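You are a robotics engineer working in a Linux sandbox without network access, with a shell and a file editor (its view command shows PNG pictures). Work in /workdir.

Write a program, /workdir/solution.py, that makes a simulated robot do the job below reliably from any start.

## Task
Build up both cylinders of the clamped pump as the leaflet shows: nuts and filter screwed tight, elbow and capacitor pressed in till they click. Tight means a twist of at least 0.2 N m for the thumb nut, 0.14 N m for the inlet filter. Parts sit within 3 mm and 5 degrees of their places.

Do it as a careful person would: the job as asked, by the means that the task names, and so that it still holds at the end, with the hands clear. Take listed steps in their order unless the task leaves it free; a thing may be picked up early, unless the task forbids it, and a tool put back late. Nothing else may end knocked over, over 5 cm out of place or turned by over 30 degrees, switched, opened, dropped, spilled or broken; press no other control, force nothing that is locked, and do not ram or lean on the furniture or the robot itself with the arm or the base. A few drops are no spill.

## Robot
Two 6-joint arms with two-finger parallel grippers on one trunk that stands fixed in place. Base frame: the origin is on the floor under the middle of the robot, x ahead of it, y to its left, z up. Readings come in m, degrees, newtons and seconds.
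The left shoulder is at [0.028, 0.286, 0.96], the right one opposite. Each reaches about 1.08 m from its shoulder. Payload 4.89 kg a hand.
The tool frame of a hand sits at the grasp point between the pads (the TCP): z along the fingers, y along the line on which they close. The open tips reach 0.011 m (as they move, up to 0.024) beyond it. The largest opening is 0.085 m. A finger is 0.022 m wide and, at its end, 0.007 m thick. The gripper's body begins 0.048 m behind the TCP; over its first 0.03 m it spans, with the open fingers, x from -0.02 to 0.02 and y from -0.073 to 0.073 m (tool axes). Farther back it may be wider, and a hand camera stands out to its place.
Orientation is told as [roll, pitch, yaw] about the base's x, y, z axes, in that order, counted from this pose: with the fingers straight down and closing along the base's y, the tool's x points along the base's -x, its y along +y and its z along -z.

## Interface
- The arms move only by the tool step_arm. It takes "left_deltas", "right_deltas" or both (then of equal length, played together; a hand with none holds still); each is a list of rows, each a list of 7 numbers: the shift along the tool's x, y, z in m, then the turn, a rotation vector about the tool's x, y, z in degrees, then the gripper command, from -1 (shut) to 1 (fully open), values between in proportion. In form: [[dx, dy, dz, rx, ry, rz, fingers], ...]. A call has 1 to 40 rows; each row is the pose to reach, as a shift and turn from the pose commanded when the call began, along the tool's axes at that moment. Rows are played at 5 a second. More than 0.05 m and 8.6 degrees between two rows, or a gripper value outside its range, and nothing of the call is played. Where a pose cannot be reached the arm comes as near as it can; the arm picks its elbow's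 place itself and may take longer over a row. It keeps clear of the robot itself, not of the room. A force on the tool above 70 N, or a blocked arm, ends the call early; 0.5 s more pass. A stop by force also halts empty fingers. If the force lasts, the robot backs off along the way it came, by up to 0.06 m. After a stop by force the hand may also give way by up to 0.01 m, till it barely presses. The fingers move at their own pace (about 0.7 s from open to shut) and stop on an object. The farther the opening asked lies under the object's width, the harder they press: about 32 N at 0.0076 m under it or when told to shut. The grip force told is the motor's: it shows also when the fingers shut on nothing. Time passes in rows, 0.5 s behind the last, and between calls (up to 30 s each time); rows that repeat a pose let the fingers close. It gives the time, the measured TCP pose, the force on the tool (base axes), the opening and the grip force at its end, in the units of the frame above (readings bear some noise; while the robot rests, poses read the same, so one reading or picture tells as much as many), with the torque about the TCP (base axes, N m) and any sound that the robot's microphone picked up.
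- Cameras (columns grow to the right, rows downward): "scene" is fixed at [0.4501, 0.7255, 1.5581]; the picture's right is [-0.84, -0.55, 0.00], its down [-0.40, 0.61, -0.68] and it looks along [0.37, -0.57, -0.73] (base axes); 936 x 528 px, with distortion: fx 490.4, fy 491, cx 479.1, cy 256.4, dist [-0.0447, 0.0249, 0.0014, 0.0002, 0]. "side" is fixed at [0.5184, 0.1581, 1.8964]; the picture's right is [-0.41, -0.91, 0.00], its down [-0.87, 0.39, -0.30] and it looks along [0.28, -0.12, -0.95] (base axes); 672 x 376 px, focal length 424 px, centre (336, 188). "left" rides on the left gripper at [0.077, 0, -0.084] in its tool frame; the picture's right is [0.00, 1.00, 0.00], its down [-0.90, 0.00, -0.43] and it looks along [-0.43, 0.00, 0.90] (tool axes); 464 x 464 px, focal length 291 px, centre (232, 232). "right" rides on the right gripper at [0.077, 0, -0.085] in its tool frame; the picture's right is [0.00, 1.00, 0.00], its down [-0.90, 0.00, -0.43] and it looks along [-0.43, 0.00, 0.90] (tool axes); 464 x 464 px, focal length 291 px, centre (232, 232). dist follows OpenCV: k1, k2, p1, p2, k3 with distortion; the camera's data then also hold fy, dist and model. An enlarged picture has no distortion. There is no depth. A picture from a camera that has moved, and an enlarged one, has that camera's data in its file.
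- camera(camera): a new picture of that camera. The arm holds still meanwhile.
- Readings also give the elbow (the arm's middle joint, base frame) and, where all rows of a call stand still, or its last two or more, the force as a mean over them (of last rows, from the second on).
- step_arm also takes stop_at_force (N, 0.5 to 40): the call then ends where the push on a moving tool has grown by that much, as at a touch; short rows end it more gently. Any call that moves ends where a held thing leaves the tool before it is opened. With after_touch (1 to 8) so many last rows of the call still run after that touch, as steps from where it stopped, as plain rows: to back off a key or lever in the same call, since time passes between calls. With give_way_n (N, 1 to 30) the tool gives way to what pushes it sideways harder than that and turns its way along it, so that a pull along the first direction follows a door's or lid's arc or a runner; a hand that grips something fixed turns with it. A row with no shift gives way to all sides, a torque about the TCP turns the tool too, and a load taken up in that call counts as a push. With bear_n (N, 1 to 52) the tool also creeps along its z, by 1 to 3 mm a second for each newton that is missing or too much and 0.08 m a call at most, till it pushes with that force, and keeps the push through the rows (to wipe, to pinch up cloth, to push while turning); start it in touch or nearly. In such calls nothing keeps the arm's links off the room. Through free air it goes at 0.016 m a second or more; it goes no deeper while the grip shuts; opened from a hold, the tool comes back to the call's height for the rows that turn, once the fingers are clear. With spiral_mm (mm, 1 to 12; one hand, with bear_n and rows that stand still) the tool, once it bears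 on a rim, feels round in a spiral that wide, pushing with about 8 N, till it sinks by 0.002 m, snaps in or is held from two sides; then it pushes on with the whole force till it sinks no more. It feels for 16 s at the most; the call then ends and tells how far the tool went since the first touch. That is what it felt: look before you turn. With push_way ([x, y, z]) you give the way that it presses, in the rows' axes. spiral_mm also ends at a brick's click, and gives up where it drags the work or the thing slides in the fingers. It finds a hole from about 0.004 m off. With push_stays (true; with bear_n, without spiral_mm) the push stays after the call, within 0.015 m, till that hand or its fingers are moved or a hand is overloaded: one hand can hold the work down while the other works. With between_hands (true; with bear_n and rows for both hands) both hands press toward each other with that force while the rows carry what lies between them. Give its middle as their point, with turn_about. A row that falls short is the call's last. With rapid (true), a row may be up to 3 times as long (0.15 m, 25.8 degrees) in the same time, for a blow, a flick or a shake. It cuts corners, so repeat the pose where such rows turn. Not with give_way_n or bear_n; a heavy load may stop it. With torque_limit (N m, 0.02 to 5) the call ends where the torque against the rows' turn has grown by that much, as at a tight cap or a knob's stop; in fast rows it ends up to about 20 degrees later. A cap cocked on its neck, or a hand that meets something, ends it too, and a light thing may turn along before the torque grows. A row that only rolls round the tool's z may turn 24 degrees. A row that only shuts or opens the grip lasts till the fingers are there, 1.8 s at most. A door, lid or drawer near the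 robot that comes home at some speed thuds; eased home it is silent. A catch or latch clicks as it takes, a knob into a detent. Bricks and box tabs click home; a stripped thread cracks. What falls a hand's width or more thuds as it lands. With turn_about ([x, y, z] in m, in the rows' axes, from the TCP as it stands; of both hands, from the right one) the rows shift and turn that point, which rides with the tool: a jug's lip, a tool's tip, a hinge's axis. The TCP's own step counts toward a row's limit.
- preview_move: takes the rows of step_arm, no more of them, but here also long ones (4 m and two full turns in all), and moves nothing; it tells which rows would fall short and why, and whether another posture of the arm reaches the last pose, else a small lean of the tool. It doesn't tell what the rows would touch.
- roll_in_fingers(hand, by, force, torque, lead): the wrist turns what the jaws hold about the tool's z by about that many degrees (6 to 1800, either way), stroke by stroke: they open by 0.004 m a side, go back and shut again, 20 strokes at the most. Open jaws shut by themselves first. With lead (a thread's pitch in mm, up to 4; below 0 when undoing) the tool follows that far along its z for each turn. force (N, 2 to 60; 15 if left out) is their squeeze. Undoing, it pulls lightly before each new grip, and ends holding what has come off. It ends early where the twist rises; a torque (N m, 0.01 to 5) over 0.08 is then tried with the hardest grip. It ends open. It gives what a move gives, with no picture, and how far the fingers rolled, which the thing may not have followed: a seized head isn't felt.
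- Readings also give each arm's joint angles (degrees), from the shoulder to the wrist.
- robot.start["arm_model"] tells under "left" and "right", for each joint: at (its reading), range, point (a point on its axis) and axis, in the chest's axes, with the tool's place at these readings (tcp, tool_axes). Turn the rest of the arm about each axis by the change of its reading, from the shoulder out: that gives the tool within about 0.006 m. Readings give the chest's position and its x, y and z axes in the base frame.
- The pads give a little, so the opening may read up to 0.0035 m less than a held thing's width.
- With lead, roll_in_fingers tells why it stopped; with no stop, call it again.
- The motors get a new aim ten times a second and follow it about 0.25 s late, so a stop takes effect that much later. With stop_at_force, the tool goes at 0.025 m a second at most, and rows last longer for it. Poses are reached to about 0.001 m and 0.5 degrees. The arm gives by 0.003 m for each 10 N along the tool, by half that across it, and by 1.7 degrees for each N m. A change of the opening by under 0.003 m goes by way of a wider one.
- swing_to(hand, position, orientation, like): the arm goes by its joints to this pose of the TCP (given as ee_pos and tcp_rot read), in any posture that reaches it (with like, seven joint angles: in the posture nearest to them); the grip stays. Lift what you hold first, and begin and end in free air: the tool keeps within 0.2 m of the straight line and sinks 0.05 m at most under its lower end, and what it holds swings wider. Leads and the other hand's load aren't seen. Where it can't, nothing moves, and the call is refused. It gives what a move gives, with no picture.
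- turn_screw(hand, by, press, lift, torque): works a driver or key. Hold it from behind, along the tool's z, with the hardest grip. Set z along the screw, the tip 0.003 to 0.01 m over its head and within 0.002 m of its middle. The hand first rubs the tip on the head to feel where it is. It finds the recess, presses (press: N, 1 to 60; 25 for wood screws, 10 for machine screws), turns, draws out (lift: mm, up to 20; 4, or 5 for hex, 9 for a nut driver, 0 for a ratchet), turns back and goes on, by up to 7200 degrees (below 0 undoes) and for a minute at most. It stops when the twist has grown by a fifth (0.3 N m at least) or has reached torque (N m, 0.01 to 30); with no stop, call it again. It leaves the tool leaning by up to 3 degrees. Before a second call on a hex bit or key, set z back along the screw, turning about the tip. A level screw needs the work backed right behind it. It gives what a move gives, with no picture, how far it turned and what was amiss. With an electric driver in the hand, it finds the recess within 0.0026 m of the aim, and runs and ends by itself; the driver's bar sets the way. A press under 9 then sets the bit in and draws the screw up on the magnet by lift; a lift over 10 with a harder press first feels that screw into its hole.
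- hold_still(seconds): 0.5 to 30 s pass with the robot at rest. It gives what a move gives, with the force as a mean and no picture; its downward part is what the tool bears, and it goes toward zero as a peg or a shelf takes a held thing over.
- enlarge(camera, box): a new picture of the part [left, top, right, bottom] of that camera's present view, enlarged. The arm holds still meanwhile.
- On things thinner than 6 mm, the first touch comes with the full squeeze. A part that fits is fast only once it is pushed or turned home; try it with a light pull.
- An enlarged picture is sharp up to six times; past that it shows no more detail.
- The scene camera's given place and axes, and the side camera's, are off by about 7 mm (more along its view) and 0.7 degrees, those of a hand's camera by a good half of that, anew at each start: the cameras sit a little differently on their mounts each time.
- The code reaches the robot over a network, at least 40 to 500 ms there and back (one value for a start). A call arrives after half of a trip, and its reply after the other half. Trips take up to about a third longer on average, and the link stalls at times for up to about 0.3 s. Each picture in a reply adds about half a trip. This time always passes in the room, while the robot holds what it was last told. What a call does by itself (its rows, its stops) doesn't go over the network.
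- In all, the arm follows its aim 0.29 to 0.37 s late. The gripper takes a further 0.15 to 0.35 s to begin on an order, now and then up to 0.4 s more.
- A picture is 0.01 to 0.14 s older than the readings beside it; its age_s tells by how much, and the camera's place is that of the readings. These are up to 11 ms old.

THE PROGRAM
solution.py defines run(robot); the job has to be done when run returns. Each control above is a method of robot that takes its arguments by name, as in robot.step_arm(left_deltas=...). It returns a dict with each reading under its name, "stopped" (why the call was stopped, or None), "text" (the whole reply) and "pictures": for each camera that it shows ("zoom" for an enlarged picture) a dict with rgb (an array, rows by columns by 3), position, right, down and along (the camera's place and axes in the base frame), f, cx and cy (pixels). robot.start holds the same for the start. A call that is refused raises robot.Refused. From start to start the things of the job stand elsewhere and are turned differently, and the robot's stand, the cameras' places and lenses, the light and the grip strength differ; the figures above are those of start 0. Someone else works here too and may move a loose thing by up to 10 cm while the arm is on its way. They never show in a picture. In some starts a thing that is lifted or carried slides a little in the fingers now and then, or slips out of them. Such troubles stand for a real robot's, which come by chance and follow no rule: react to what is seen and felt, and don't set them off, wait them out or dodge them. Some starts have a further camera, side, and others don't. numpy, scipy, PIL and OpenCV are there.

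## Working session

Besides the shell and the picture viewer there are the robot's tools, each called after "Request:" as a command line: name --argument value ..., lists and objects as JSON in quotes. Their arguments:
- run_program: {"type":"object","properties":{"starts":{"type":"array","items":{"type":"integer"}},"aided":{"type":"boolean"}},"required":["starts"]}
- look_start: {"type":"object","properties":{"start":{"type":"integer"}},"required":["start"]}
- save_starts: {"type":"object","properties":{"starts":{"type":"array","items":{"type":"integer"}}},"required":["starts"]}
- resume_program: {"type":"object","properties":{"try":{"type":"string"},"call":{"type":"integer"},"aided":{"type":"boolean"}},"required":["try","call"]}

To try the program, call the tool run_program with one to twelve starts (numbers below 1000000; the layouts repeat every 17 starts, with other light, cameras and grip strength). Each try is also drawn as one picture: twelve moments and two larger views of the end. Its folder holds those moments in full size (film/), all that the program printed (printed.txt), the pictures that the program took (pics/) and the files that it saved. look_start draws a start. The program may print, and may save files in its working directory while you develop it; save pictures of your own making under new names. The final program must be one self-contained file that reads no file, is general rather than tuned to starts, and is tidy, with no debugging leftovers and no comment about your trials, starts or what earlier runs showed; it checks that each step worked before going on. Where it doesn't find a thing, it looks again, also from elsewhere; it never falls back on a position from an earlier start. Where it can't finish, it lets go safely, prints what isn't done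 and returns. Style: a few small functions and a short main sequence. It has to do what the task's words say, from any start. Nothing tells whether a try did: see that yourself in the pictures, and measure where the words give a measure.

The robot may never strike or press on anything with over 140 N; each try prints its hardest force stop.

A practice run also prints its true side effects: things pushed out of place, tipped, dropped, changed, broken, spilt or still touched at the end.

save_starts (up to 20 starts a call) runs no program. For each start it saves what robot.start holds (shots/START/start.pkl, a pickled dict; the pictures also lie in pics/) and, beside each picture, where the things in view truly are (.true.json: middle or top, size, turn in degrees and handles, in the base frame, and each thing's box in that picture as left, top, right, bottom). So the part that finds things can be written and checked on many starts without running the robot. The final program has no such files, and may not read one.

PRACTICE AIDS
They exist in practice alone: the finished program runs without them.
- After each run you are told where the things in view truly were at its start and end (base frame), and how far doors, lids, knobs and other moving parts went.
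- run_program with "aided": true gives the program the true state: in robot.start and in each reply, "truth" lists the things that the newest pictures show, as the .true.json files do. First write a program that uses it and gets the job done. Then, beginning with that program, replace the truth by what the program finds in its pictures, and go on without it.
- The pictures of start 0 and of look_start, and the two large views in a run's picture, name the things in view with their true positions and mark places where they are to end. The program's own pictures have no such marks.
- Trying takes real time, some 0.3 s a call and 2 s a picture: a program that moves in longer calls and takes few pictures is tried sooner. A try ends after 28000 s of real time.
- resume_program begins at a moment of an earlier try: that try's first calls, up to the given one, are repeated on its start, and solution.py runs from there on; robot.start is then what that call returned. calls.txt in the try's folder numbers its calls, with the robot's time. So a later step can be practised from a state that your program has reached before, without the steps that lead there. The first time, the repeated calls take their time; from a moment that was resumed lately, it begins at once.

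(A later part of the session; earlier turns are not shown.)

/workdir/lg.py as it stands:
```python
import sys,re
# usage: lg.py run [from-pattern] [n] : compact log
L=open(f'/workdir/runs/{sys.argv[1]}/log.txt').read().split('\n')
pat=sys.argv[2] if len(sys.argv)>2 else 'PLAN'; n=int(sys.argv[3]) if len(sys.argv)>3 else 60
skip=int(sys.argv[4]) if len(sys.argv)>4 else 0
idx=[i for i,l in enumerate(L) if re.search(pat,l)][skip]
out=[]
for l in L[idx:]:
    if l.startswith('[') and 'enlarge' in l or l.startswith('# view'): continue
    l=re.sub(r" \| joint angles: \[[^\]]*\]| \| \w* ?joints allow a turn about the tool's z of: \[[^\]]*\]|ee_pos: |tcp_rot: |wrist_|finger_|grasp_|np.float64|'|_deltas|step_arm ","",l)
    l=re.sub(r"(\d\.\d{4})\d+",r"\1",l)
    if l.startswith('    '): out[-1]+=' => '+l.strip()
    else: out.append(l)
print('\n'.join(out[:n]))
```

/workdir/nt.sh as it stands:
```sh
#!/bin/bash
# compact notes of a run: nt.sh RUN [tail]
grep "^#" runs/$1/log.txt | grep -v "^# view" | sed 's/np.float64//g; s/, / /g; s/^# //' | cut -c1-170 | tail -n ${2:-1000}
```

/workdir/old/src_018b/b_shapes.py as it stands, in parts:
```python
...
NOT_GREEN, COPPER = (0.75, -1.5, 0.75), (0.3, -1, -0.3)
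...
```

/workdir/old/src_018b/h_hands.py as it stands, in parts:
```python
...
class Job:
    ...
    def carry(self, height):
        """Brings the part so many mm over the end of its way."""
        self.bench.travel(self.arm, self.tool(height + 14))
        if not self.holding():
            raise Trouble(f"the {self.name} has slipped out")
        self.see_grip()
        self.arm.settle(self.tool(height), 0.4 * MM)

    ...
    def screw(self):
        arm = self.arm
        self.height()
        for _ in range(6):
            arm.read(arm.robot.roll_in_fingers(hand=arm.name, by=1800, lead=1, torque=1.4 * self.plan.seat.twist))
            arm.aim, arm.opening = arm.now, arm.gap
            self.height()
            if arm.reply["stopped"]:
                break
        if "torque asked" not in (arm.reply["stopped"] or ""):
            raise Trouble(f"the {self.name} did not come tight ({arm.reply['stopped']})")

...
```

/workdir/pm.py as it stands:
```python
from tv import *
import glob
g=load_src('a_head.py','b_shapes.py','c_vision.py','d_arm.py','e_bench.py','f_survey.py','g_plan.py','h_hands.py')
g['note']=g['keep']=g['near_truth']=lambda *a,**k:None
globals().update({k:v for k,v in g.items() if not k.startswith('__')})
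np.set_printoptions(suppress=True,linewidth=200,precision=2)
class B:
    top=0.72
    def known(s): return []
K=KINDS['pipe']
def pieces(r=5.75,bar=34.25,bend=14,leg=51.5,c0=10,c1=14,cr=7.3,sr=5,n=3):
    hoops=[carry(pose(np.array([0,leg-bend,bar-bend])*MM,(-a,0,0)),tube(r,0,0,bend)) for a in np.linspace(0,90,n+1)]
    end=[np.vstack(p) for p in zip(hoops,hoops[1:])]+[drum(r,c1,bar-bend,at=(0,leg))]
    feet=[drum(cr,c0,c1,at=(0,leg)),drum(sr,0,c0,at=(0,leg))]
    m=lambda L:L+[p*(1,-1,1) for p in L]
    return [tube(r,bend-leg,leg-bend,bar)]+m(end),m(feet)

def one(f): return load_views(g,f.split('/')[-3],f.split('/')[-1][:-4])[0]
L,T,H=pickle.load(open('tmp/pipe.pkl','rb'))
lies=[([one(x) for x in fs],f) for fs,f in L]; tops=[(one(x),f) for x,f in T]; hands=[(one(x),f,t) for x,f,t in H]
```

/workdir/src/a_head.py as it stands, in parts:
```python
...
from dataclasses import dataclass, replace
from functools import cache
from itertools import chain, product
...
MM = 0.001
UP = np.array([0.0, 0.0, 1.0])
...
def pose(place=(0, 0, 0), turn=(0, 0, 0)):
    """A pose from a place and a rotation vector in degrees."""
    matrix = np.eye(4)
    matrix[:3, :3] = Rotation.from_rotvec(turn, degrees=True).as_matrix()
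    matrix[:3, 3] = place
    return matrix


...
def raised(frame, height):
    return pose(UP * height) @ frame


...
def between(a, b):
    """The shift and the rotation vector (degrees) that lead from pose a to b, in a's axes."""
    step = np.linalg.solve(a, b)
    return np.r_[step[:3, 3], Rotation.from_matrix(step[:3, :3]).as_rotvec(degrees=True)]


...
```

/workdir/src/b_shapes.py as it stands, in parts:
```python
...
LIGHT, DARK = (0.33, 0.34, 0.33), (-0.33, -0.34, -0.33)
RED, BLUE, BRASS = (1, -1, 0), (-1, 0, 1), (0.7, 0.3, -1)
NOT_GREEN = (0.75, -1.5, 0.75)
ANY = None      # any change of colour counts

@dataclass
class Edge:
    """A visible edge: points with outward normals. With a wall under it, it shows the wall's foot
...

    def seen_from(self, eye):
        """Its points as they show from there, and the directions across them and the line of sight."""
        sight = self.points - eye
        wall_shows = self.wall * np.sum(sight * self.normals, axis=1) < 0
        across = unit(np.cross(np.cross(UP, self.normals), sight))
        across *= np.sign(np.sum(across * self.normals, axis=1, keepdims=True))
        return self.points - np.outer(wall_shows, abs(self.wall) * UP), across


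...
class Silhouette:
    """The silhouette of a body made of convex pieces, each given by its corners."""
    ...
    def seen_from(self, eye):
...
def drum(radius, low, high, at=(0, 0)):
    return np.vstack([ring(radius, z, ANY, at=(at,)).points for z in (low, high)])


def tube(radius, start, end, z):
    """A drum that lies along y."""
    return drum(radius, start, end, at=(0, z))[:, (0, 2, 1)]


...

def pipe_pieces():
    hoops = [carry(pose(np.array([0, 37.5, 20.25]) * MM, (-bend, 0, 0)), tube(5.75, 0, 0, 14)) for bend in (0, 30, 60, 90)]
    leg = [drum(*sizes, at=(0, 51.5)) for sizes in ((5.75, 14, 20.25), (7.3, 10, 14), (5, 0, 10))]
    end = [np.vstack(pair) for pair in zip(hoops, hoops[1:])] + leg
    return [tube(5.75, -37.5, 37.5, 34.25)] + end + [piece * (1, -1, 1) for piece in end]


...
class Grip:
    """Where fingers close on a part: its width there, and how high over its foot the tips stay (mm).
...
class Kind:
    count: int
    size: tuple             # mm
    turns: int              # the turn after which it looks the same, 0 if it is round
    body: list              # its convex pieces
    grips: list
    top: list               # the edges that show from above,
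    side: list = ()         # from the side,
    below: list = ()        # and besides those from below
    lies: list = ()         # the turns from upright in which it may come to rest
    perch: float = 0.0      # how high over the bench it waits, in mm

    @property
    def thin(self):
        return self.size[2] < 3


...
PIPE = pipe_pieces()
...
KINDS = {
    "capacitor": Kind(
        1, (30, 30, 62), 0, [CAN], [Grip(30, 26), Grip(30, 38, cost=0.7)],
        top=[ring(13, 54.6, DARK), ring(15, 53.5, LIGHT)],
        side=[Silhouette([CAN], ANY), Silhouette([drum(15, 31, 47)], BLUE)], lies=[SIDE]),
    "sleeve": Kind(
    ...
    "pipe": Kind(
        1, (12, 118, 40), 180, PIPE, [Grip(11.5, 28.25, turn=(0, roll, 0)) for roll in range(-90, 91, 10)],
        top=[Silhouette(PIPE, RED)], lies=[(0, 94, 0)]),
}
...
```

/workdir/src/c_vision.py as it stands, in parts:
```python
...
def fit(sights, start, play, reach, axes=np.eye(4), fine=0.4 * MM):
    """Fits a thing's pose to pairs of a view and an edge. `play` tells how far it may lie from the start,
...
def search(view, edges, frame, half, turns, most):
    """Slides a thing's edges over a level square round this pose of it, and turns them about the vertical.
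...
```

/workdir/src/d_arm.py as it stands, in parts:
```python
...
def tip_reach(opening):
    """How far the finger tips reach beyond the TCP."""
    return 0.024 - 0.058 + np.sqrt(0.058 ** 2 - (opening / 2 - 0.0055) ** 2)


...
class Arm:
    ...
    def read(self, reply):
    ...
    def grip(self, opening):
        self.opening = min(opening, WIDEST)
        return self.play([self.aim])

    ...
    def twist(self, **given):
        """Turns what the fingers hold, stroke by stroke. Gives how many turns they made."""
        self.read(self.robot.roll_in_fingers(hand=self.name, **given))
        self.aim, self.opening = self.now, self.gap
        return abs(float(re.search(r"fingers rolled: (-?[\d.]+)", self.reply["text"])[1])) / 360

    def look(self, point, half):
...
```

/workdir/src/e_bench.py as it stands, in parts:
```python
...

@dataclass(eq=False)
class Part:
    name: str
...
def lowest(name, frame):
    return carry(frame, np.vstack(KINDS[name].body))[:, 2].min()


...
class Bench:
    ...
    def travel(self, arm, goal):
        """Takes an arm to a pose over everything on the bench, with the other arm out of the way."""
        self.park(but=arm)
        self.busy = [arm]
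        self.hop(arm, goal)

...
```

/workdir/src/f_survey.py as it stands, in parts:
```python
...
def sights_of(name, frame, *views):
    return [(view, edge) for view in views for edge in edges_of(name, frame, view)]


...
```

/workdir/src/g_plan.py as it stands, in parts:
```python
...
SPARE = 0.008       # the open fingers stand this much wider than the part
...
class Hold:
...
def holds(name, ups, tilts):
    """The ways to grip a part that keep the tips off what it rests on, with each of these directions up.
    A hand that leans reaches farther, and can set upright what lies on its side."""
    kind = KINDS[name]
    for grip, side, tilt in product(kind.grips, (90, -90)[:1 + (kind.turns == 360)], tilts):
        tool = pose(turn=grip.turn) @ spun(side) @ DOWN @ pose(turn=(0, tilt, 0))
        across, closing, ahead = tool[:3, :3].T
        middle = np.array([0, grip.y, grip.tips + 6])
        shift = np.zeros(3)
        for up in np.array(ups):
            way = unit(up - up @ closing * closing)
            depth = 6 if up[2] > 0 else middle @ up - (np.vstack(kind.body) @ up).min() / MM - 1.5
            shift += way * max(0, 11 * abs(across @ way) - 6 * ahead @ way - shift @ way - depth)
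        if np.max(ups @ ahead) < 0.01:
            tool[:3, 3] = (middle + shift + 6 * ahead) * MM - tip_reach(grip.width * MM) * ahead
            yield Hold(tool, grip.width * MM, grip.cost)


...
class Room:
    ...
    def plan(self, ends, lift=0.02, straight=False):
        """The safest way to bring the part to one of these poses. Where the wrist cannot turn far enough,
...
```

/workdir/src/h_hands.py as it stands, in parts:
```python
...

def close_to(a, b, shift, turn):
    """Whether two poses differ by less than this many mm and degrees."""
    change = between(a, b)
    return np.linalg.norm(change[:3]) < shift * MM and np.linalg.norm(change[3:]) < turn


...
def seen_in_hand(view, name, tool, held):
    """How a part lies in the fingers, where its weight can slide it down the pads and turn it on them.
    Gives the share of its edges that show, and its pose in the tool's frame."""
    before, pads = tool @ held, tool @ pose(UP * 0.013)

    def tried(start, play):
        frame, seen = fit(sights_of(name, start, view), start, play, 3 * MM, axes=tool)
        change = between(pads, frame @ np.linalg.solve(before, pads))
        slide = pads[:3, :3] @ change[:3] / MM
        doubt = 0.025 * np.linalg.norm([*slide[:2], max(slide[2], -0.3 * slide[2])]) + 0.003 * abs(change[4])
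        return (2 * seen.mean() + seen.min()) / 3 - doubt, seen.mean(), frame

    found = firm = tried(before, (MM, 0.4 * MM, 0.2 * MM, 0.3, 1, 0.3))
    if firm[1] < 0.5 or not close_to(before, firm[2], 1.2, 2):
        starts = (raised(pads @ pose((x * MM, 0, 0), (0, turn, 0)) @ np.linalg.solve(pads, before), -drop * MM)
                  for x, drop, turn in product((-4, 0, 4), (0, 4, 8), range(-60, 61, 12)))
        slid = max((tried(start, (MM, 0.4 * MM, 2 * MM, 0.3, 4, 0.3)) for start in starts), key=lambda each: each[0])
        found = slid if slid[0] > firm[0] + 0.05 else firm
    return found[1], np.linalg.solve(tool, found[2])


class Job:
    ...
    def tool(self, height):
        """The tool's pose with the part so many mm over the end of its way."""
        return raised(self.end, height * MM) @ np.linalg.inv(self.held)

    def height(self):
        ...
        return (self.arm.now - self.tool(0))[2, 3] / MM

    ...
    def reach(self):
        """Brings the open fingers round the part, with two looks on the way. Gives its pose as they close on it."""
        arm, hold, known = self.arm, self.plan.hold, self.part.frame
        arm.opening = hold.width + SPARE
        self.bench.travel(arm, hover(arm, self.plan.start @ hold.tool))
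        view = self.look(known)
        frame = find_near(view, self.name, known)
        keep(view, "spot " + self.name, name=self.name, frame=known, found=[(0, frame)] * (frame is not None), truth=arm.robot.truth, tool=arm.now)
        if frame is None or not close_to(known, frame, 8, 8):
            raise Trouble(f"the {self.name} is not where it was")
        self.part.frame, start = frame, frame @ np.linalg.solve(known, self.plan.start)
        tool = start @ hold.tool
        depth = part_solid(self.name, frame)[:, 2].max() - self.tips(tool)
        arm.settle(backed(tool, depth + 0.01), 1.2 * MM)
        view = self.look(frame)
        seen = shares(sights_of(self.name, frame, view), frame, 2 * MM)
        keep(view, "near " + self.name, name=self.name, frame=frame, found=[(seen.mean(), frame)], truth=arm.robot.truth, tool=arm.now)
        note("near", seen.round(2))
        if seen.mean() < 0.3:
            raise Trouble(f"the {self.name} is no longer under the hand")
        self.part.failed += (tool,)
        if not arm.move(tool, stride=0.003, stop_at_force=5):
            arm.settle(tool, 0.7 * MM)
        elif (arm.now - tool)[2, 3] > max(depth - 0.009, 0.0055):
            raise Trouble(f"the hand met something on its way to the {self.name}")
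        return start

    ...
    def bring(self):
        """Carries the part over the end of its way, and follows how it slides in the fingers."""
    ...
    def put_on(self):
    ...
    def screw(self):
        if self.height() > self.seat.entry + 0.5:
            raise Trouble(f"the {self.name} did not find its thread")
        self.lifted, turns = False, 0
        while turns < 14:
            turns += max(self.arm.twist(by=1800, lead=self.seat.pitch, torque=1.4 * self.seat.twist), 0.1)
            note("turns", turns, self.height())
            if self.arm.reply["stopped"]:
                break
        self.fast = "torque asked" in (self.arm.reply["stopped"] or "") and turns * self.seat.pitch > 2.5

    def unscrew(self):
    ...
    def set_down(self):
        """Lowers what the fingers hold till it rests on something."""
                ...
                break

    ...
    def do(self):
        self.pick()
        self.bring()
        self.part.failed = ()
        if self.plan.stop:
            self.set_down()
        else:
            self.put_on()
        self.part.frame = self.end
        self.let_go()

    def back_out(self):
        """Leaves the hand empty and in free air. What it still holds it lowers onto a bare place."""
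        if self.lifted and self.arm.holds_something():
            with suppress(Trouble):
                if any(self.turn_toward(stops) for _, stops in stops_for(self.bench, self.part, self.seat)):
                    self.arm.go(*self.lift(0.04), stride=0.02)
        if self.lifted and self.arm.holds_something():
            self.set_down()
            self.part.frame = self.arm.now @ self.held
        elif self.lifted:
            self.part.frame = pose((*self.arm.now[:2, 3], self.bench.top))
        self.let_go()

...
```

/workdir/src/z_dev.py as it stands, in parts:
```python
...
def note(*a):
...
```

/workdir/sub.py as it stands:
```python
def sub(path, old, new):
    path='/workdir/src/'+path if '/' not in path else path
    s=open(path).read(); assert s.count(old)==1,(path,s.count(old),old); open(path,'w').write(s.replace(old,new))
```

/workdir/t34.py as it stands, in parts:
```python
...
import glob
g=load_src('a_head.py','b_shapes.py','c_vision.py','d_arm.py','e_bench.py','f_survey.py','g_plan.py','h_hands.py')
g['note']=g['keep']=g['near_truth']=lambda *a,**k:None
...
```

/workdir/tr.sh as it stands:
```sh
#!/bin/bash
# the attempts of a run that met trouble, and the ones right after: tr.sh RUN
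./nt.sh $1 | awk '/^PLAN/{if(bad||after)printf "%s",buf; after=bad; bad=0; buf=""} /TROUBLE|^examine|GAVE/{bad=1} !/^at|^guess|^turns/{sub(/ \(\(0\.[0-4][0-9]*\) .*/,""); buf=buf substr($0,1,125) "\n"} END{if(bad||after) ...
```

```bash
cd /workdir && cat > t35.py <<'EOF'
from pm import *
def sc(edges):
    a=[fit([(v,e) for v in vs for e in edges],f,(0.01,0.01,1e-5,.01,.01,10),2*MM)[1].mean() for vs,f in lies[::2]+lies[9::2]]
    b=[fit([(v,e) for e in edges],f,(0.01,0.01,0.3*MM,.01,.01,10),2*MM)[1].mean() for v,f in tops]
    return np.array(a),np.array(b)
def hand(edges): return np.array([fit([(v,e) for e in edges],f,(MM,0.4*MM,0.2*MM,0.3,1,0.3),3*MM,axes=t)[1].mean() for v,f,t in hands])
P={'r': 5.65, 'bar': 34.1, 'bend': 12.3, 'leg': 51.5, 'c1': 13, 'n': 4}
for ch in (dict(),dict(sr=4.5),dict(sr=4.5,c0=10.2,cr=7.5),dict(sr=4.5,cr=7),dict(sr=4.5,n=3)):
    cu,ft=pieces(**{**P,**ch}); ft=[np.c_[p[:,:2],np.maximum(p[:,2],1.1*MM)] for p in ft]
    for tint in (ANY,(1,-1.3,0)):
        e=[Silhouette(cu+ft,tint)]; a,b=sc(e); h=hand(e)
        print(ch,tint,a.mean().round(2),b.mean().round(2),h.mean().round(2)); 
        if not ch: print(a,b,h,sep='\n')
EOF
time OMP_NUM_THREADS=1 python t35.py; cat t9.py
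```

```text
{} None 0.75 0.81 0.68
[0.81 0.84 0.85 0.78 0.88 0.71 0.69 0.66 0.66 0.67]
[0.92 0.85 0.75 0.72 0.73 0.89 0.9  0.78 0.76]
[0.64 0.61 0.72 0.62 0.69 0.69 0.7  0.67 0.58 0.87 0.75 0.63 0.61 0.73 0.71]
{} (1, -1.3, 0) 0.72 0.75 0.67
[0.78 0.8  0.79 0.72 0.84 0.65 0.68 0.63 0.64 0.7 ]
[0.88 0.87 0.68 0.69 0.65 0.77 0.84 0.72 0.7 ]
[0.69 0.68 0.71 0.61 0.62 0.62 0.65 0.6  0.61 0.79 0.85 0.62 0.6  0.68 0.7 ]
{'sr': 4.5} None 0.77 0.83 0.68
{'sr': 4.5} (1, -1.3, 0) 0.71 0.76 0.67
{'sr': 4.5, 'c0': 10.2, 'cr': 7.5} None 0.76 0.82 0.67
{'sr': 4.5, 'c0': 10.2, 'cr': 7.5} (1, -1.3, 0) 0.71 0.75 0.67
{'sr': 4.5, 'cr': 7} None 0.76 0.82 0.71
{'sr': 4.5, 'cr': 7} (1, -1.3, 0) 0.73 0.79 0.68
{'sr': 4.5, 'n': 3} None 0.75 0.84 0.69
{'sr': 4.5, 'n': 3} (1, -1.3, 0) 0.71 0.78 0.69
from tv import *
import os
g=load_src('a_head.py','b_shapes.py','c_vision.py','d_arm.py','e_bench.py','f_survey.py','g_plan.py')
g['note']=g['keep']=g['near_truth']=lambda *a,**k:None
globals().update({k:v for k,v in g.items() if not k.startswith('__')})
cv2.setNumThreads(1)
class R: pass
def make(s):
    r=R(); r.start=pickle.load(open(f'shots/{s}/start.pkl','rb'))
    b=Bench(r); vs=load_views(g,RUNS[s],'survey'); b.pump=vs[0].info['pump']; b.scenery=pump_solid(b.pump)
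    f=f'tmp/parts{s}.pkl'
    if os.path.exists(f): b.parts=[Part(*p) for p in pickle.load(open(f,'rb'))]
    else:
        for v in vs:
            b.look_at=lambda *a,**k:v
            take_stock(b,v.info['centre'])
        del b.look_at
        pickle.dump([(p.name,p.frame,p.grade) for p in b.parts],open(f,'wb'))
    chart(b,vs)
    return b
def one(s):
    b=make(s)
    weak=[(p.name,round(p.grade,2)) for p in b.known() if p.grade<0.8]
    extra=[(p.name,round(p.grade,2)) for p in b.parts if p not in b.known() and p.grade>0.6]
    return s,len(b.known()),weak,extra
if __name__=='__main__':
    from multiprocessing import Pool
    with Pool(2) as p:
        for s,n,w,e in p.imap(one,range(17)): print(s,n,w,'extra',e,flush=True)
real	1m15.593s
user	1m10.501s
sys	0m0.827s
```

```bash
cd /workdir && grep -h -A1 "roll_in_fingers" runs/0{18,21,25}_*/log.txt | grep -o "stopped[^|]*" | sed 's/[0-9.]\+/N/g' | sort | uniq -c; grep -h -A1 "roll_in_fingers" runs/025_*/log.txt | grep -B1 "too hard" | cut -c1-700; grep -h -A1 "roll_in_fingers" runs/025_start2/log.txt | tail -5 | cut -c1-700
```

```text
      1 stopped: it has come off its thread and is still held
      1 stopped: it turns too hard, or the strokes slip, at about N N m
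     23 stopped: the twist at the wrist rose to the torque asked for
[501] roll_in_fingers {'hand': 'right', 'by': 1800, 'lead': 1, 'torque': 0.27999999999999997}
    clock: 1678.6 | ee_pos: [0.7565, -0.316, 0.938] | tcp_rot: [-1.7, -0.7, -127.5] | wrist_force: [0.3, 0.1, 0.2] | mean force: [-0.03, -0.19, -0.04] | torque: [-0.02, 0.0, -0.02] | finger_gap: 0.0377 | grasp_force: 0.0 | joint angles: [-2.6, 32.8, 0.0, 77.2, 108.3, 89.6, 124.9] | fingers rolled: 500.0 | strokes: 7 | stopped: it turns too hard, or the strokes slip, at about 0.27 N m
[605] roll_in_fingers {'hand': 'right', 'by': 1800, 'lead': 1.5, 'torque': 0.196}
    clock: 2295.8 | ee_pos: [0.7907, -0.17, 0.9548] | tcp_rot: [0.2, 0.2, -145.1] | wrist_force: [0.0, -0.3, -0.7] | mean force: [0.13, -0.1, -0.13] | torque: [0.02, 0.02, -0.01] | finger_gap: 0.0478 | grasp_force: 0.1 | joint angles: [8.9, 40.7, 0.0, 62.0, 102.9, 90.0, 154.0] | fingers rolled: 1060.0 | strokes: 7
--
[606] roll_in_fingers {'hand': 'right', 'by': 1800, 'lead': 1.5, 'torque': 0.196}
    clock: 2318.4 | ee_pos: [0.791, -0.1704, 0.9556] | tcp_rot: [0.0, -0.1, 21.0] | wrist_force: [-0.4, -0.3, 0.7] | mean force: [-0.05, 0.03, -0.07] | torque: [0.02, 0.0, 0.0] | finger_gap: 0.0478 | grasp_force: 0.1 | joint angles: [8.9, 40.8, 0.0, 61.7, 102.5, 90.0, -12.2] | fingers rolled: 8.0 | strokes: 2 | stopped: the twist at the wrist rose to the torque asked for
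```

```bash
cd /workdir && for k in 2 3 4; do echo == $k; ./tr.sh 025_start$k; done | cut -c1-140 | head -120
```

```text
== 2
PLAN plate right 0.4 seat lean 0 0 [0.659 -0.58 0.72] tilt 0 0 310.9
find plate ((0.96) [0.2 1.1 0.1] (-0.1))
near [0.08 0.0 0.0]
TROUBLE the plate is no longer under the hand
done [0.06 0.0 0.0] [0.2 -0.3 0.0 -0.0 0.0 -0.3] TRUE [-41 -51 0] t0
examine plate 0.764 [0.6192 -0.6291 0.7201] tilt 0.0001 low -0.0 TRUE [0 0 0] t0
examine plate 1.0686 [0.6189 -0.629 0.7201] tilt 0.0 low -0.0 TRUE [0 0 0] t0
PLAN plate right 0.5 seat lean 0 0 [0.619 -0.629 0.72] tilt 0 0 346.8
find plate ((0.98) [0.4 0.2 0.1] (0.1))
near [1.0 1.0 1.0]
in hand plate 0.9211 [-0.5 -0.5 -0.1 -0.1 -0.0 -0.0] TRUE [-1 -1 0] t0
in hand plate 0.9061 [-0.0 0.0 -0.0 -0.0 -0.0 -0.0] TRUE [0 -1 0] t0
done [0.95 0.77 1.0] [-0.7 -0.4 0.1 -0.0 0.0 0.1] TRUE [0 1 0] t0
PLAN nut right 0.4 seat lean 0 0 [0.756 -0.316 0.91] tilt 0 0 1681.6
find nut ((1.0) [-0.5 0.3 0.1] (-0.0))
near [1.0 1.0]
in hand nut 0.875 [-0.5 3.0 -5.6 -0.0 -0.1 -0.0] TRUE [70 -2 -17] t0
TROUBLE the nut is off the hand's axis
done [0.54 0.94] [-0.2 -1.7 0.0 0.0 -0.0 0.0] TRUE [195 355 194] t0
PLAN nut right 0.7 seat lean 0 0 [0.629 -0.671 0.716] tilt 0 0 1927.1
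find nut ((0.58) [-1.3 1.0 0.0] (0.1))
near [1.0 1.0]
in hand nut 0.875 [-0.4 0.5 1.8 2.3 -0.0 -0.0] TRUE [197 352 145] t0
in hand nut 0.8845 [-0.1 -0.0 0.0 0.1 -0.0 -0.0] TRUE [68 -1 -21] t0
done [1.0 1.0] [-0.4 0.0 0.1 0.1 -0.0 0.0] TRUE [68 0 0] t0
== 3
== 4
PLAN plate right 0.6 seat lean 0 0 [0.66 -0.35 0.72] tilt 0 0 297.2
find plate ((0.94) [-1.1 0.7 0.1] (0.0))
near [1.0 1.0 1.0]
TROUBLE the plate did not come up with the hand
done [0.98 1.0 1.0] [-0.1 0.3 0.1 -0.1 -0.1 2.5] TRUE [0 1 1] t0
PLAN plate right 0.6 seat lean 0 0 [0.658 -0.348 0.72] tilt 0 0 323.9
find plate ((0.94) [-0.4 -0.0 0.0] (2.5))
near [1.0 1.0 0.98]
in hand plate 0.9421 [-0.1 -0.4 -0.0 0.6 0.0 0.1] TRUE [0 1 1] t0
in hand plate 0.9174 [-0.0 0.0 0.0 0.2 0.0 -0.0] TRUE [1 0 0] t0
done [0.83 0.78 1.0] [0.8 -1.0 0.2 0.1 -0.0 0.0] TRUE [-1 -1 1] t0
```

```bash
cd /workdir && cp -r src old/src_025 && python - <<'EOF'
from sub import sub
sub('b_shapes.py','''def pipe_pieces():
    hoops = [carry(pose(np.array([0, 37.5, 20.25]) * MM, (-bend, 0, 0)), tube(5.75, 0, 0, 14)) for bend in (0, 30, 60, 90)]
    leg = [drum(*sizes, at=(0, 51.5)) for sizes in ((5.75, 14, 20.25), (7.3, 10, 14), (5, 0, 10))]
    end = [np.vstack(pair) for pair in zip(hoops, hoops[1:])] + leg
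    return [tube(5.75, -37.5, 37.5, 34.25)] + end + [piece * (1, -1, 1) for piece in end]
''','''def pipe_pieces():
    hoops = [carry(pose(np.array([0, 39.2, 21.8]) * MM, (-bend, 0, 0)), tube(5.65, 0, 0, 12.3)) for bend in np.linspace(0, 90, 5)]
    leg = [drum(*sizes, at=(0, 51.5)) for sizes in ((5.65, 13, 21.8), (7.1, 10, 13), (4.5, 0.4, 10))]
    end = [np.vstack(pair) for pair in zip(hoops, hoops[1:])] + leg
    return [tube(5.65, -39.2, 39.2, 34.1)] + end + [piece * (1, -1, 1) for piece in end]
''')
sub('b_shapes.py','''PIPE, [Grip(11.5, 28.25, turn=(0, roll, 0)) for roll in range(-90, 91, 10)],
        top=[Silhouette(PIPE, RED)], lies=[(0, 94, 0)]),''','''PIPE,
        [Grip(11.5, 28.1, turn=(0, roll, 0), cost=min(abs(roll) / 10, 2)) for roll in range(-90, 91, 10)],
        top=[Silhouette(PIPE, COPPER), Silhouette(PIPE, ANY)], lies=[(0, 94, 0)], bar=34.1),''')
sub('b_shapes.py','RED, BLUE, BRASS = (1, -1, 0), (-1, 0, 1), (0.7, 0.3, -1)','RED, BLUE, BRASS, COPPER = (1, -1, 0), (-1, 0, 1), (0.7, 0.3, -1), (1, -1.3, 0)')
sub('b_shapes.py','''it waits, in mm
''','''it waits, in mm
    bar: float = 0.0        # how high the round bar lies about which it can roll in the fingers, in mm
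''')
sub('g_plan.py','''        across, closing, ahead = tool[:3, :3].T
''','''        across, closing, ahead = tool[:3, :3].T
        if np.max(ups @ ahead) > 0.01 or any(up[2] <= 0 and abs(up @ closing) > 0.1 for up in ups):
            continue
''')
sub('g_plan.py','''        if np.max(ups @ ahead) < 0.01:
            tool[:3, 3] = (middle + shift + 6 * ahead) * MM - tip_reach(grip.width * MM) * ahead
            yield Hold(tool, grip.width * MM, grip.cost)
''','''        tool[:3, 3] = (middle + shift + 6 * ahead) * MM - tip_reach(grip.width * MM) * ahead
        yield Hold(tool, grip.width * MM, grip.cost)
''')
sub('d_arm.py','''        """Turns what the fingers hold, stroke by stroke. Gives how many turns they made."""
        self.read(self.robot.roll_in_fingers(hand=self.name, **given))
        self.aim, self.opening = self.now, self.gap
        return abs(float(re.search(r"fingers rolled: (-?[\\d.]+)", self.reply["text"])[1])) / 360
''','''        """Turns what the fingers hold, stroke by stroke. Gives how many turns they made, and the twist that stopped them."""
        self.read(self.robot.roll_in_fingers(hand=self.name, **given))
        self.aim, self.opening, why = self.now, self.gap, self.reply["stopped"] or ""
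        turns = abs(float(re.search(r"fingers rolled: (-?[\\d.]+)", self.reply["text"])[1])) / 360
        slipped = re.search(r"at about ([\\d.]+) N m", why)
        return turns, float(slipped[1]) if slipped else given["torque"] * ("torque asked" in why)
''')
sub('h_hands.py','''        while turns < 14:
            turns += max(self.arm.twist(by=1800, lead=self.seat.pitch, torque=1.4 * self.seat.twist), 0.1)
            note("turns", turns, self.height())
            if self.arm.reply["stopped"]:
                break
        self.fast = "torque asked" in (self.arm.reply["stopped"] or "") and turns * self.seat.pitch > 2.5
''','''        for _ in range(6):
            more, twist = self.arm.twist(by=1800, lead=self.seat.pitch, torque=1.4 * self.seat.twist)
            turns += more
            note("turns", turns, twist, self.height())
            if twist > 1.1 * self.seat.twist:
                self.fast = turns * self.seat.pitch > 2.5
                return
''')
sub('h_hands.py','''        if self.plan.stop:
            self.set_down()
        else:
            self.put_on()
        self.part.frame = self.end
''','''        if self.plan.stop:
            self.set_down()
        else:
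            try:
                self.put_on()
            except Trouble as trouble:
                note("TROUBLE once", trouble)
                self.bring()
                self.put_on()
        self.part.frame = self.end
''')
sub('h_hands.py','''            self.part.frame = self.arm.now @ self.held
        elif''','''            frame = self.arm.now @ self.held
            self.part.frame = raised(frame, max(0, self.bench.top - lowest(self.name, frame)))
        elif''')
sub('h_hands.py','''        self.part.failed += (tool,)
''','')
sub('h_hands.py','''        arm.opening = hold.width + SPARE
        self.bench.travel(''','''        arm.opening = hold.width + SPARE
        self.part.failed += (self.plan.start @ hold.tool,)
        self.bench.travel(''')
sub('h_hands.py','''    before, pads = tool @ held, tool @ pose(UP * 0.013)

    def tried(start, play):
        frame, seen = fit(sights_of(name, start, view), start, play, 3 * MM, axes=tool)
        change = between(pads, frame @ np.linalg.solve(before, pads))
        slide = pads[:3, :3] @ change[:3] / MM
        doubt = 0.025 * np.linalg.norm([*slide[:2], max(slide[2], -0.3 * slide[2])]) + 0.003 * abs(change[4])
        return (2 * seen.mean() + seen.min()) / 3 - doubt, seen.mean(), frame

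    found = firm = tried(before, (MM, 0.4 * MM, 0.2 * MM, 0.3, 1, 0.3))
    if firm[1] < 0.5 or not close_to(before, firm[2], 1.2, 2):
        starts = (raised(pads @ pose((x * MM, 0, 0), (0, turn, 0)) @ np.linalg.solve(pads, before), -drop * MM)
                  for x, drop, turn in product((-4, 0, 4), (0, 4, 8), range(-60, 61, 12)))
        slid = max((tried(start, (MM, 0.4 * MM, 2 * MM, 0.3, 4, 0.3)) for start in starts), key=lambda each: each[0])
        found = slid if slid[0] > firm[0] + 0.05 else firm
    return found[1], np.linalg.solve(tool, found[2])
''','''    before, pads, bar = tool @ held, tool @ pose(UP * 0.013), UP * KINDS[name].bar * MM

    def tried(start, play):
        frame, seen = fit(sights_of(name, start, view), start, play, 3 * MM, axes=tool)
        change = between(pads, frame @ np.linalg.solve(before, pads))
        slide = pads[:3, :3] @ change[:3] / MM
        doubt = 0.025 * np.linalg.norm([*slide[:2], max(slide[2], -0.3 * slide[2])]) + 0.003 * np.linalg.norm(change[3:])
        return (2 * seen.mean() + seen.min()) / 3 - doubt, seen.mean(), frame

    def likeliest(starts, play):
        return max((tried(start, play) for start in starts), key=lambda each: each[0])

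    rolled = [before @ pose(bar, (0, roll, 0)) @ pose(-bar) for roll in (range(-20, 21, 2) if bar.any() else [0])]
    found = firm = likeliest(rolled, (MM, 0.4 * MM, 0.2 * MM, 0.3, 1, 0.3))
    if firm[1] < 0.5 or not close_to(before, firm[2], 1.2, 2):
        slid = likeliest((raised(pads @ pose((way * turn / 10 * MM, 0, 0), (0, turn, 0)) @ np.linalg.solve(pads, before), -drop * MM)
                          for way, drop, turn in product((-1, 0, 1), (0, 4, 8), range(-60, 61, 12))), (MM, 0.4 * MM, 2 * MM, 0.3, 4, 0.3))
        found = slid if slid[0] > firm[0] + 0.05 else firm
    return found[1], np.linalg.solve(tool, found[2])
''')
EOF
cat t22.py t34.py
```

```text
from tv import *
import glob
g=load_src('a_head.py','b_shapes.py','c_vision.py','d_arm.py','e_bench.py','f_survey.py','g_plan.py','h_hands.py')
g['note']=g['keep']=g['near_truth']=lambda *a,**k:None
globals().update({k:v for k,v in g.items() if not k.startswith('__')})
np.set_printoptions(suppress=True,linewidth=200,precision=1)
cv2.setNumThreads(1)
runs=sys.argv[1:] or [r.split('/')[-1] for r in sorted(glob.glob('runs/01[78]_*'))]
CEN={'plate':9.5,'pipe':20.0,'keeper':3.5}
def one(r):
    out=[]
    for v in load_views(g,r,'hand'):
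        i=v.info; nm=i['name']; tool=i['tool']; held=np.linalg.solve(tool,i['frame']); t=time.time()
        sh,f=seen_in_hand(v,nm,tool,held)
        T=i.get('truth') or []; T=T.get('things',[]) if isinstance(T,dict) else T
        mid=carry(tool@f,(0,0,CEN.get(nm,KINDS[nm].size[2]/2)*MM))
        tt=[q for q in T if np.linalg.norm(np.array(q['centre'])-mid)<0.03 and nm.split()[-1] in q['name'].split()[-1]]
        err=(mid-tt[0]['centre'])@tool[:3,:3]*1e3 if tt else None
        d=f@np.linalg.inv(held)
        out.append((nm,sh,(f-held)[:3,3]*1e3,Rotation.from_matrix(d[:3,:3]).as_rotvec(degrees=True),err,time.time()-t,r+' '+v.file.split('/')[-1][:3]))
    return out
if __name__=='__main__':
    from multiprocessing import Pool
    with Pool(2) as p: R=sum(p.map(one,runs),[])
    for nm in KINDS:
        X=[x for x in R if x[0]==nm]
        if not X: continue
        ok=[x for x in X if x[5]<0.25]; E=np.array([x[4] for x in ok if x[4] is not None])
        print('%-11s n%d share %.2f min %.2f'%(nm,len(ok),np.mean([x[1] for x in ok]),np.min([x[1] for x in ok])),'move',np.mean([x[2] for x in ok],0),np.std([x[2] for x in ok],0),'err',*( (E.mean(0),E.std(0)) if len(E) else ()))
        for x in X:
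            if x[5]>=0.25: print('      ',x[6],'%.2f'%x[1],x[2],x[3],'err',x[4],'%.1fs'%x[5])
from tv import *
import glob
g=load_src('a_head.py','b_shapes.py','c_vision.py','d_arm.py','e_bench.py','f_survey.py','g_plan.py','h_hands.py')
g['note']=g['keep']=g['near_truth']=lambda *a,**k:None
globals().update({k:v for k,v in g.items() if not k.startswith('__')})
np.set_printoptions(suppress=True,linewidth=200,precision=1)
cv2.setNumThreads(1)
CASES=[(1.5,0),(3,0),(6,0),(0,6),(2,-12),(3,25)]
def one(r):
    out=[]; seen=set()
    for v in load_views(g,r,'hand'):
        i=v.info; nm=i['name']; tool=i['tool']; held=np.linalg.solve(tool,i['frame'])
        if nm in seen: continue
        fr,s=fit(sights_of(nm,tool@held,v),tool@held,(MM,0.4*MM,0.2*MM,0.3,1,0.3),3*MM,axes=tool)
        if s.mean()<0.55: continue
        seen.add(nm); pads=tool@pose(UP*0.013); row=[]
        for drop,turn in CASES:
            prior=raised(pads@pose(turn=(0,turn,0))@np.linalg.solve(pads,fr),drop*MM)
            sh,f=seen_in_hand(v,nm,tool,np.linalg.solve(tool,prior)); f=tool@f
            row.append((np.linalg.norm((f-fr)[:2,3])*1e3,abs((f-fr)[2,3])*1e3,np.linalg.norm(between(fr,f)[3:]),sh))
        out.append((nm,row))
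    return out
if __name__=='__main__':
    from multiprocessing import Pool
    with Pool(2) as p: R=sum(p.map(one,sys.argv[1:]),[])
    print(' '*14,CASES,' (level err, z err, turn: mean/max)')
    for nm in KINDS:
        X=np.array([x[1] for x in R if x[0]==nm])
        if len(X): print('%-11s %d'%(nm,len(X)),' | '.join('%.1f/%.1f %.1f/%.1f %2.0f/%2.0f'%tuple(np.c_[X[:,k,:3].mean(0),X[:,k,:3].max(0)].ravel()) for k in range(len(CASES))))
```

```bash
cd /workdir && python - <<'EOF'
from sub import sub
sub('h_hands.py','''        for _ in range(6):
            more, twist = self.arm.twist(by=1800, lead=self.seat.pitch, torque=1.4 * self.seat.twist)
            turns += more
            note("turns", turns, twist, self.height())
            if twist > 1.1 * self.seat.twist:
                self.fast = turns * self.seat.pitch > 2.5
                return
''','''        for _ in range(7):
            more, twist = self.arm.twist(by=1800, lead=self.seat.pitch, torque=1.4 * self.seat.twist)
            turns, tight = turns + more, twist > 1.1 * self.seat.twist
            note("turns", turns, twist, self.height())
            if tight or turns > 12:
                break
        self.fast = tight and turns * self.seat.pitch > 2.5
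''')
EOF
grep -h "^# turns" runs/025_*/log.txt | cut -c1-40 | tr '\n' ' ' | sed 's/# turns//g' | cut -c1-1500; echo; OMP_NUM_THREADS=1 python t22.py 025_start1 025_start2 025_start3 025_start4 018_start1 018_start2 018_start3 018_start6
```

```text
 2.8889 3.888  5.4167 1.688  6.125 1.888  2.8889 2.4447  5.3889 0.6447  5.9417 0.8447  2.9444 3.9521  5.4444 2.6521  6.1528 2.9521  2.9444 3.4534  5.4444 1.8534  6.6056 1.2534  6.7056 1.3534  2.9444 2.7558  3.0444 2.9558  2.8889 2.3695  5.3889 0.0695  6.5333 -0.7305  2.8889 3.3726  5.3889 0.8726  6.4639 0.4726  2.9167 3.8678  5.4167 1.0678  6.1917 0.3678  2.9167 3.5999  5.4167 1.3999  6.8056 0.9999  2.8889 0.9789  5.3889 -1.5211  6.0333 -1.8211  2.9444 2.6207  3.0444 3.4207  2.9167 3.5846  5.4167 1.3846  6.1194 0.9846  2.8889 3.0737  5.3889 0.6737  5.95 0.4737  2.9167 4.3819  5.4167 1.7819  6.1778 1.4819  2.9167 3.7804  5.4167 1.7804  5.8361 1.7804  2.9444 2.7204  3.0444 3.3204  2.9444 3.4045  5.4444 1.1045  6.0917 0.4045  2.8889 3.4926  5.3889 1.4926  5.9806 0.5926  2.9167 3.0757  5.4167 1.0757  6.175 1.1757  2.9167 2.7962  5.4167 -0.0038  6.675 1.8962  8.2278 1.4962  10.4778 0.4962  11.9167 -0.3038  2.9444 3.1612  3.0444 3.5612 

capacitor   n9 share 0.75 min 0.67 move [-0.5  0.  -0. ] [0.3 0.2 0. ] err
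sleeve      n18 share 0.83 min 0.70 move [-0.   0.1  0.1] [0.2 0.2 0. ] err [0.  0.1 0. ] [0.7 0.3 0.4]
plate       n18 share 0.91 min 0.83 move [0.2 0.1 0. ] [0.3 0.2 0. ] err [0.3 0.1 0.1] [0.6 0.6 0.4]
reed        n17 share 0.73 min 0.53 move [0.  0.1 0. ] [0.3 0.1 0. ] err [-0.1  0.1  0.2] [0.6 0.3 0.5]
keeper      n18 share 0.86 min 0.75 move [-0.1  0.1  0. ] [0.3 0.2 0. ] err [-0.4  0.2 -0. ] [0.5 0.2 0.3]
gasket      n16 share 0.85 min 0.65 move [-0.2  0.  -0. ] [0.4 0.3 0. ] err [-0.5  0.1  0.7] [0.7 0.5 0.7]
       025_start4 077 0.66 [-0.4  0.4 -2. ] [-0.1  0.3 -0. ] err [ 0.6  0.7 -0. ] 3.2s
inlet head  n7 share 0.85 min 0.80 move [-0.   0.1  0. ] [0.1 0.1 0. ] err [-0.3  0.1  0.5] [0.5 0.4 0.5]
       025_start1 085 0.92 [-0.7  0.1 11.7] [0.  0.9 0. ] err [-1.2  0.6  0.3] 4.4s
outlet head n9 share 0.76 min 0.72 move [0.  0.1 0.1] [0.2 0.2 0. ] err [-0.1  0.2  0.2] [0.6 0.4 0.3]
nut         n37 share 0.83 min 0.78 move [ 0.   0.1 -0. ] [0.3 0.1 0. ] err [ 0.2  0.2 -0. ] [0.4 0.4 0.4]
       025_start2 117 0.84 [-0.8  0.4  3.2] [ 0.1  2.2 -0. ] err None 2.9s
       025_start2 122 0.88 [-0.5  0.4 -1.8] [ 0.  -2.3  0. ] err None 2.9s
elbow       n9 share 0.76 min 0.71 move [-0.4  0.1 -0. ] [0.4 0.1 0. ] err
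filter      n13 share 0.79 min 0.68 move [-0.1  0.   0.1] [0.3 0.1 0. ] err
numpy/_core/fromnumeric.py:3860: RuntimeWarning: Mean of empty slice.
  return _methods._mean(a, axis=axis, dtype=dtype,
numpy/_core/_methods.py:144: RuntimeWarning: invalid value encountered in scalar divide
  ret = ret.dtype.type(ret / rcount)
Traceback (most recent call last):
  File "/workdir/t22.py", line 29, in <module>
    print('%-11s n%d share %.2f min %.2f'%(nm,len(ok),np.mean([x[1] for x in ok]),np.min([x[1] for x in ok])),'move',np.mean([x[2] for x in ok],0),np.std([x[2] for x in ok],0),'err',*( (E.mean(0),E.std(0)) if len(E) else ()))
                                                                                  ~~~~~~^^^^^^^^^^^^^^^^^^^^
ValueError: zero-size array to reduction operation minimum which has no identity
```

```bash
cd /workdir && python lg.py 025_start4 "PLAN nut" 75 3 | grep -A1 -E "roll_in|turns" | cut -c1-330; sed -i 's/ok=\[x for x in X if x\[5\]<0.25\]/ok=[x for x in X if x[5]<0.25 or nm=="pipe"]/' t22.py;  OMP_NUM_THREADS=1 python t22.py 025_start1 025_start2 025_start3 025_start4 018_start1 018_start2 018_start3 018_start6 | grep -A20 ^pipe
```

```text
[553] roll_in_fingers {hand: right, by: 1800, lead: 1, torque: 0.2799} => clock: 1525.0 | [0.7564, -0.1158, 0.9388] | [-0.7, 0.5, -135.4] | force: [-0.2, -0.1, -0.3] | mean force: [0.11, -0.01, -0.01] | torque: [-0.01, 0.0, 0.04] | gap: 0.0377 | force: 0.1 | fingers rolled: 1050.0 | strokes: 7
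# at [-0.4, 0.8, 2.8, -0.7, -1.1, -150.4] [0.11, -0.01, -0.01] []
# turns 2.9167 2.7962
[554] roll_in_fingers {hand: right, by: 1800, lead: 1, torque: 0.2799} => clock: 1587.1 | [0.7559, -0.1161, 0.936] | [-0.2, 0.3, -135.5] | force: [-0.2, 0.2, 0.8] | mean force: [-0.62, -0.03, 0.36] | torque: [-0.02, -0.02, -0.05] | gap: 0.0377 | force: 0.0 | fingers rolled: 900.0 | strokes: 6
# at [0.0, 0.3, -0.0, 0.1, -1.2, -150.5] [-0.62, -0.03, 0.36] []
# turns 5.4167 -0.0038
[555] roll_in_fingers {hand: right, by: 1800, lead: 1, torque: 0.2799} => clock: 1653.1 | [0.7555, -0.1159, 0.9379] | [0.6, -0.1, -49.8] | force: [0.1, -0.3, -1.1] | mean force: [-0.03, 0.06, -0.18] | torque: [0.0, 0.03, 0.02] | gap: 0.0377 | force: 0.0 | fingers rolled: 453.0 | strokes: 7
# at [-0.5, -0.4, 1.9, 1.5, -0.2, -64.8] [-0.03, 0.06, -0.18] []
# turns 6.675 1.8962
[556] roll_in_fingers {hand: right, by: 1800, lead: 1, torque: 0.2799} => clock: 1733.9 | [0.7558, -0.1161, 0.9375] | [0.0, -0.5, -68.9] | force: [0.5, -0.5, 0.2] | mean force: [0.23, 0.09, 0.01] | torque: [0.04, 0.02, -0.03] | gap: 0.0369 | force: 0.0 | fingers rolled: 559.0 | strokes: 10
# at [0.1, -0.3, 1.5, 1.4, -1.2, -83.9] [0.23, 0.09, 0.01] []
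# turns 8.2278 1.4962
[557] roll_in_fingers {hand: right, by: 1800, lead: 1, torque: 0.2799} => clock: 1807.1 | [0.756, -0.1162, 0.9365] | [0.2, -0.5, -98.9] | force: [-0.1, -0.9, -0.6] | mean force: [-0.06, 0.05, 0.01] | torque: [0.01, 0.02, 0.03] | gap: 0.0374 | force: 0.0 | fingers rolled: 810.0 | strokes: 6
# at [0.3, 0.1, 0.5, 1.3, -1.5, -113.9] [-0.06, 0.05, 0.01] []
# turns 10.4778 0.4962
[558] roll_in_fingers {hand: right, by: 1800, lead: 1, torque: 0.2799} => clock: 1874.0 | [0.756, -0.1154, 0.9357] | [-0.4, 0.8, 78.4] | force: [-0.1, -0.4, 0.8] | mean force: [0.15, 0.02, 0.18] | torque: [-0.04, 0.0, -0.03] | gap: 0.0377 | force: 0.1 | fingers rolled: 518.0 | strokes: 7 | stopped: the twist at the wrist rose to
# at [0.4, -0.2, -0.3, 0.6, -0.1, 63.4] [0.15, 0.02, 0.18] []
# turns 11.9167 -0.3038
[559] {right: 5 rows, last [0.0005, 0.0, -0.035, -0.0, -0.0, 0.0, -0.1129]} => clock: 1875.7 | [0.7551, -0.1142, 0.9711] | [-0.4, 0.8, 78.4] | force: [-0.8, -0.1, 0.5] | torque: [0.0, -0.01, 0.0] | gap: 0.0377 | force: 0.1
pipe        n9 share 0.74 min 0.69 move [-0.3 -1.  -0. ] [0.3 1.3 0.4] err [-0.5 -0.1  0.3] [0.6 0.7 0.3]
       025_start1 125 0.76 [-0.8 -2.1 -0.5] [ 4.   0.7 -0.6] err [-1.8  0.8  0.5] 48.5s
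       025_start1 126 0.71 [-0.2 -3.3 -0.8] [ 6.   1.  -0.9] err [-1.4  0.2  0.1] 44.8s
       025_start2 137 0.82 [ 0.2  0.5 -0.1] [ 0.1 -0.4  0.1] err [ 0.3  0.5 -0.1] 8.3s
       025_start2 138 0.81 [-0.1  1.2  0. ] [-1.9 -0.1 -0.1] err [-0.5  0.4 -0.2] 8.5s
       025_start3 123 0.70 [-0.2 -1.3  0.3] [ 2.  -0.5  0.1] err [-0.6 -0.5 -0.1] 47.6s
       025_start3 124 0.69 [-0.6 -1.3  0.3] [1.9 0.3 0.1] err [-0.5 -0.7  0.6] 44.5s
       025_start4 132 0.72 [-0.1 -0.2 -0. ] [ 0.1 -0.9 -0.1] err [-0.   0.3  0.4] 8.9s
       025_start4 133 0.77 [-0.5 -1.1  0.3] [ 1.9 -0.5  0.1] err [ 0.1 -0.4  0.7] 44.1s
       018_start3 071 0.70 [-0.5 -1.3  0.3] [ 2.  -0.6 -0. ] err [-0.7 -1.3  0.4] 45.8s
```

```bash
cd /workdir && python - <<'EOF'
from sub import sub
sub('b_shapes.py','top=[Silhouette(PIPE, COPPER), Silhouette(PIPE, ANY)]','top=[Silhouette(PIPE, COPPER)]')
sub('h_hands.py','''        for _ in range(7):
            more, twist = self.arm.twist(by=1800, lead=self.seat.pitch, torque=1.4 * self.seat.twist)
            turns, tight = turns + more, twist > 1.1 * self.seat.twist
            note("turns", turns, twist, self.height())
            if tight or turns > 12:
                break
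        self.fast = tight and turns * self.seat.pitch > 2.5
''','''        for _ in range(9):
            more, twist = self.arm.twist(by=1800, lead=self.seat.pitch, torque=1.4 * self.seat.twist)
            turns += more
            note("turns", turns, twist, self.height())
            if twist > 1.1 * self.seat.twist:
                self.fast = turns * self.seat.pitch > 2.5
                return
''')
sub('h_hands.py','''    rolled = [before @ pose(bar, (0, roll, 0)) @ pose(-bar) for roll in (range(-20, 21, 2) if bar.any() else [0])]
    found = firm = likeliest(rolled, (MM, 0.4 * MM, 0.2 * MM, 0.3, 1, 0.3))
''','''    if bar.any():
        before = likeliest([before @ pose(bar, (0, roll, 0)) @ pose(-bar) for roll in range(-16, 17, 2)], FIRM)[2]
    found = firm = tried(before, FIRM)
''')
sub('h_hands.py','''range(-60, 61, 12))), (MM, 0.4 * MM, 2 * MM, 0.3, 4, 0.3))''','''range(-60, 61, 12))), SLID)''')
sub('h_hands.py','''def close_to(a''','''FIRM, SLID = (MM, 0.4 * MM, 0.2 * MM, 0.3, 1, 0.3), (MM, 0.4 * MM, 2 * MM, 0.3, 4, 0.3)      # a part's play in the fingers


def close_to(a''')
sub('b_shapes.py','''@dataclass
class Silhouette:''','''@dataclass(eq=False)
class Silhouette:''')
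sub('b_shapes.py','''    def seen_from(self, eye):
        ahead =''','''    def seen_from(self, eye):
        return self.contour(*np.round(eye / 0.004) * 0.004)

    @lru_cache(maxsize=500)
    def contour(self, *eye):
        ahead =''')
sub('a_head.py','import cache','import lru_cache')
sub('d_arm.py','@cache','@lru_cache')
EOF
cat > t35.py <<'EOF'
from pm import *
bar=UP*34.1*MM
for v,f,t in hands[-8:]:
    t0=time.time()
    for e in (Silhouette(PIPE,COPPER),Silhouette(PIPE,ANY)):
      print(v.file[-38:-14],np.array([fit([(v,e)],f@pose(bar,(0,r,0))@pose(-bar),FIRM,3*MM,axes=t)[1][0] for r in range(-16,17,2)]),round(time.time()-t0,1))
EOF
OMP_NUM_THREADS=1 python t35.py
```

```text
uns/025_start1/views/125 [0.58 0.58 0.58 0.56 0.59 0.73 0.73 0.63 0.6  0.55 0.53 0.55 0.57 0.53 0.55 0.51 0.51] 0.9
uns/025_start1/views/125 [0.6  0.64 0.61 0.68 0.72 0.73 0.78 0.76 0.66 0.62 0.58 0.59 0.58 0.62 0.62 0.64 0.6 ] 1.8
uns/025_start1/views/126 [0.52 0.56 0.55 0.62 0.64 0.72 0.67 0.62 0.59 0.57 0.58 0.58 0.62 0.53 0.54 0.53 0.44] 1.0
uns/025_start1/views/126 [0.51 0.5  0.57 0.62 0.69 0.72 0.69 0.58 0.64 0.58 0.58 0.63 0.6  0.61 0.55 0.53 0.57] 1.8
uns/025_start2/views/137 [0.47 0.49 0.52 0.53 0.57 0.66 0.69 0.74 0.79 0.78 0.74 0.72 0.59 0.6  0.54 0.54 0.52] 0.7
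uns/025_start2/views/137 [0.58 0.62 0.61 0.68 0.66 0.74 0.78 0.81 0.83 0.83 0.76 0.71 0.72 0.69 0.65 0.59 0.54] 1.4
uns/025_start2/views/138 [0.53 0.53 0.54 0.6  0.64 0.68 0.75 0.79 0.82 0.8  0.76 0.75 0.64 0.59 0.56 0.54 0.49] 0.8
uns/025_start2/views/138 [0.59 0.55 0.59 0.67 0.71 0.77 0.75 0.8  0.82 0.75 0.66 0.66 0.71 0.59 0.66 0.56 0.54] 1.5
uns/025_start3/views/123 [0.48 0.5  0.54 0.57 0.55 0.58 0.59 0.72 0.64 0.62 0.57 0.55 0.51 0.49 0.47 0.49 0.48] 0.8
uns/025_start3/views/123 [0.61 0.56 0.68 0.7  0.65 0.68 0.66 0.75 0.68 0.59 0.59 0.61 0.56 0.53 0.49 0.52 0.51] 1.6
uns/025_start3/views/124 [0.44 0.52 0.55 0.52 0.52 0.59 0.63 0.69 0.63 0.62 0.61 0.56 0.55 0.54 0.58 0.55 0.46] 0.9
uns/025_start3/views/124 [0.58 0.54 0.56 0.56 0.59 0.66 0.65 0.69 0.65 0.62 0.58 0.61 0.67 0.64 0.6  0.58 0.6 ] 1.8
uns/025_start4/views/132 [0.58 0.6  0.58 0.64 0.65 0.65 0.64 0.71 0.71 0.66 0.64 0.55 0.55 0.52 0.49 0.49 0.51] 0.9
uns/025_start4/views/132 [0.58 0.59 0.62 0.69 0.68 0.65 0.66 0.72 0.72 0.66 0.62 0.61 0.56 0.51 0.51 0.48 0.52] 1.8
uns/025_start4/views/133 [0.61 0.56 0.58 0.58 0.59 0.63 0.63 0.77 0.71 0.63 0.65 0.58 0.59 0.54 0.57 0.57 0.54] 0.9
uns/025_start4/views/133 [0.65 0.57 0.56 0.61 0.61 0.61 0.69 0.72 0.72 0.72 0.67 0.64 0.56 0.62 0.57 0.54 0.54] 1.9
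```

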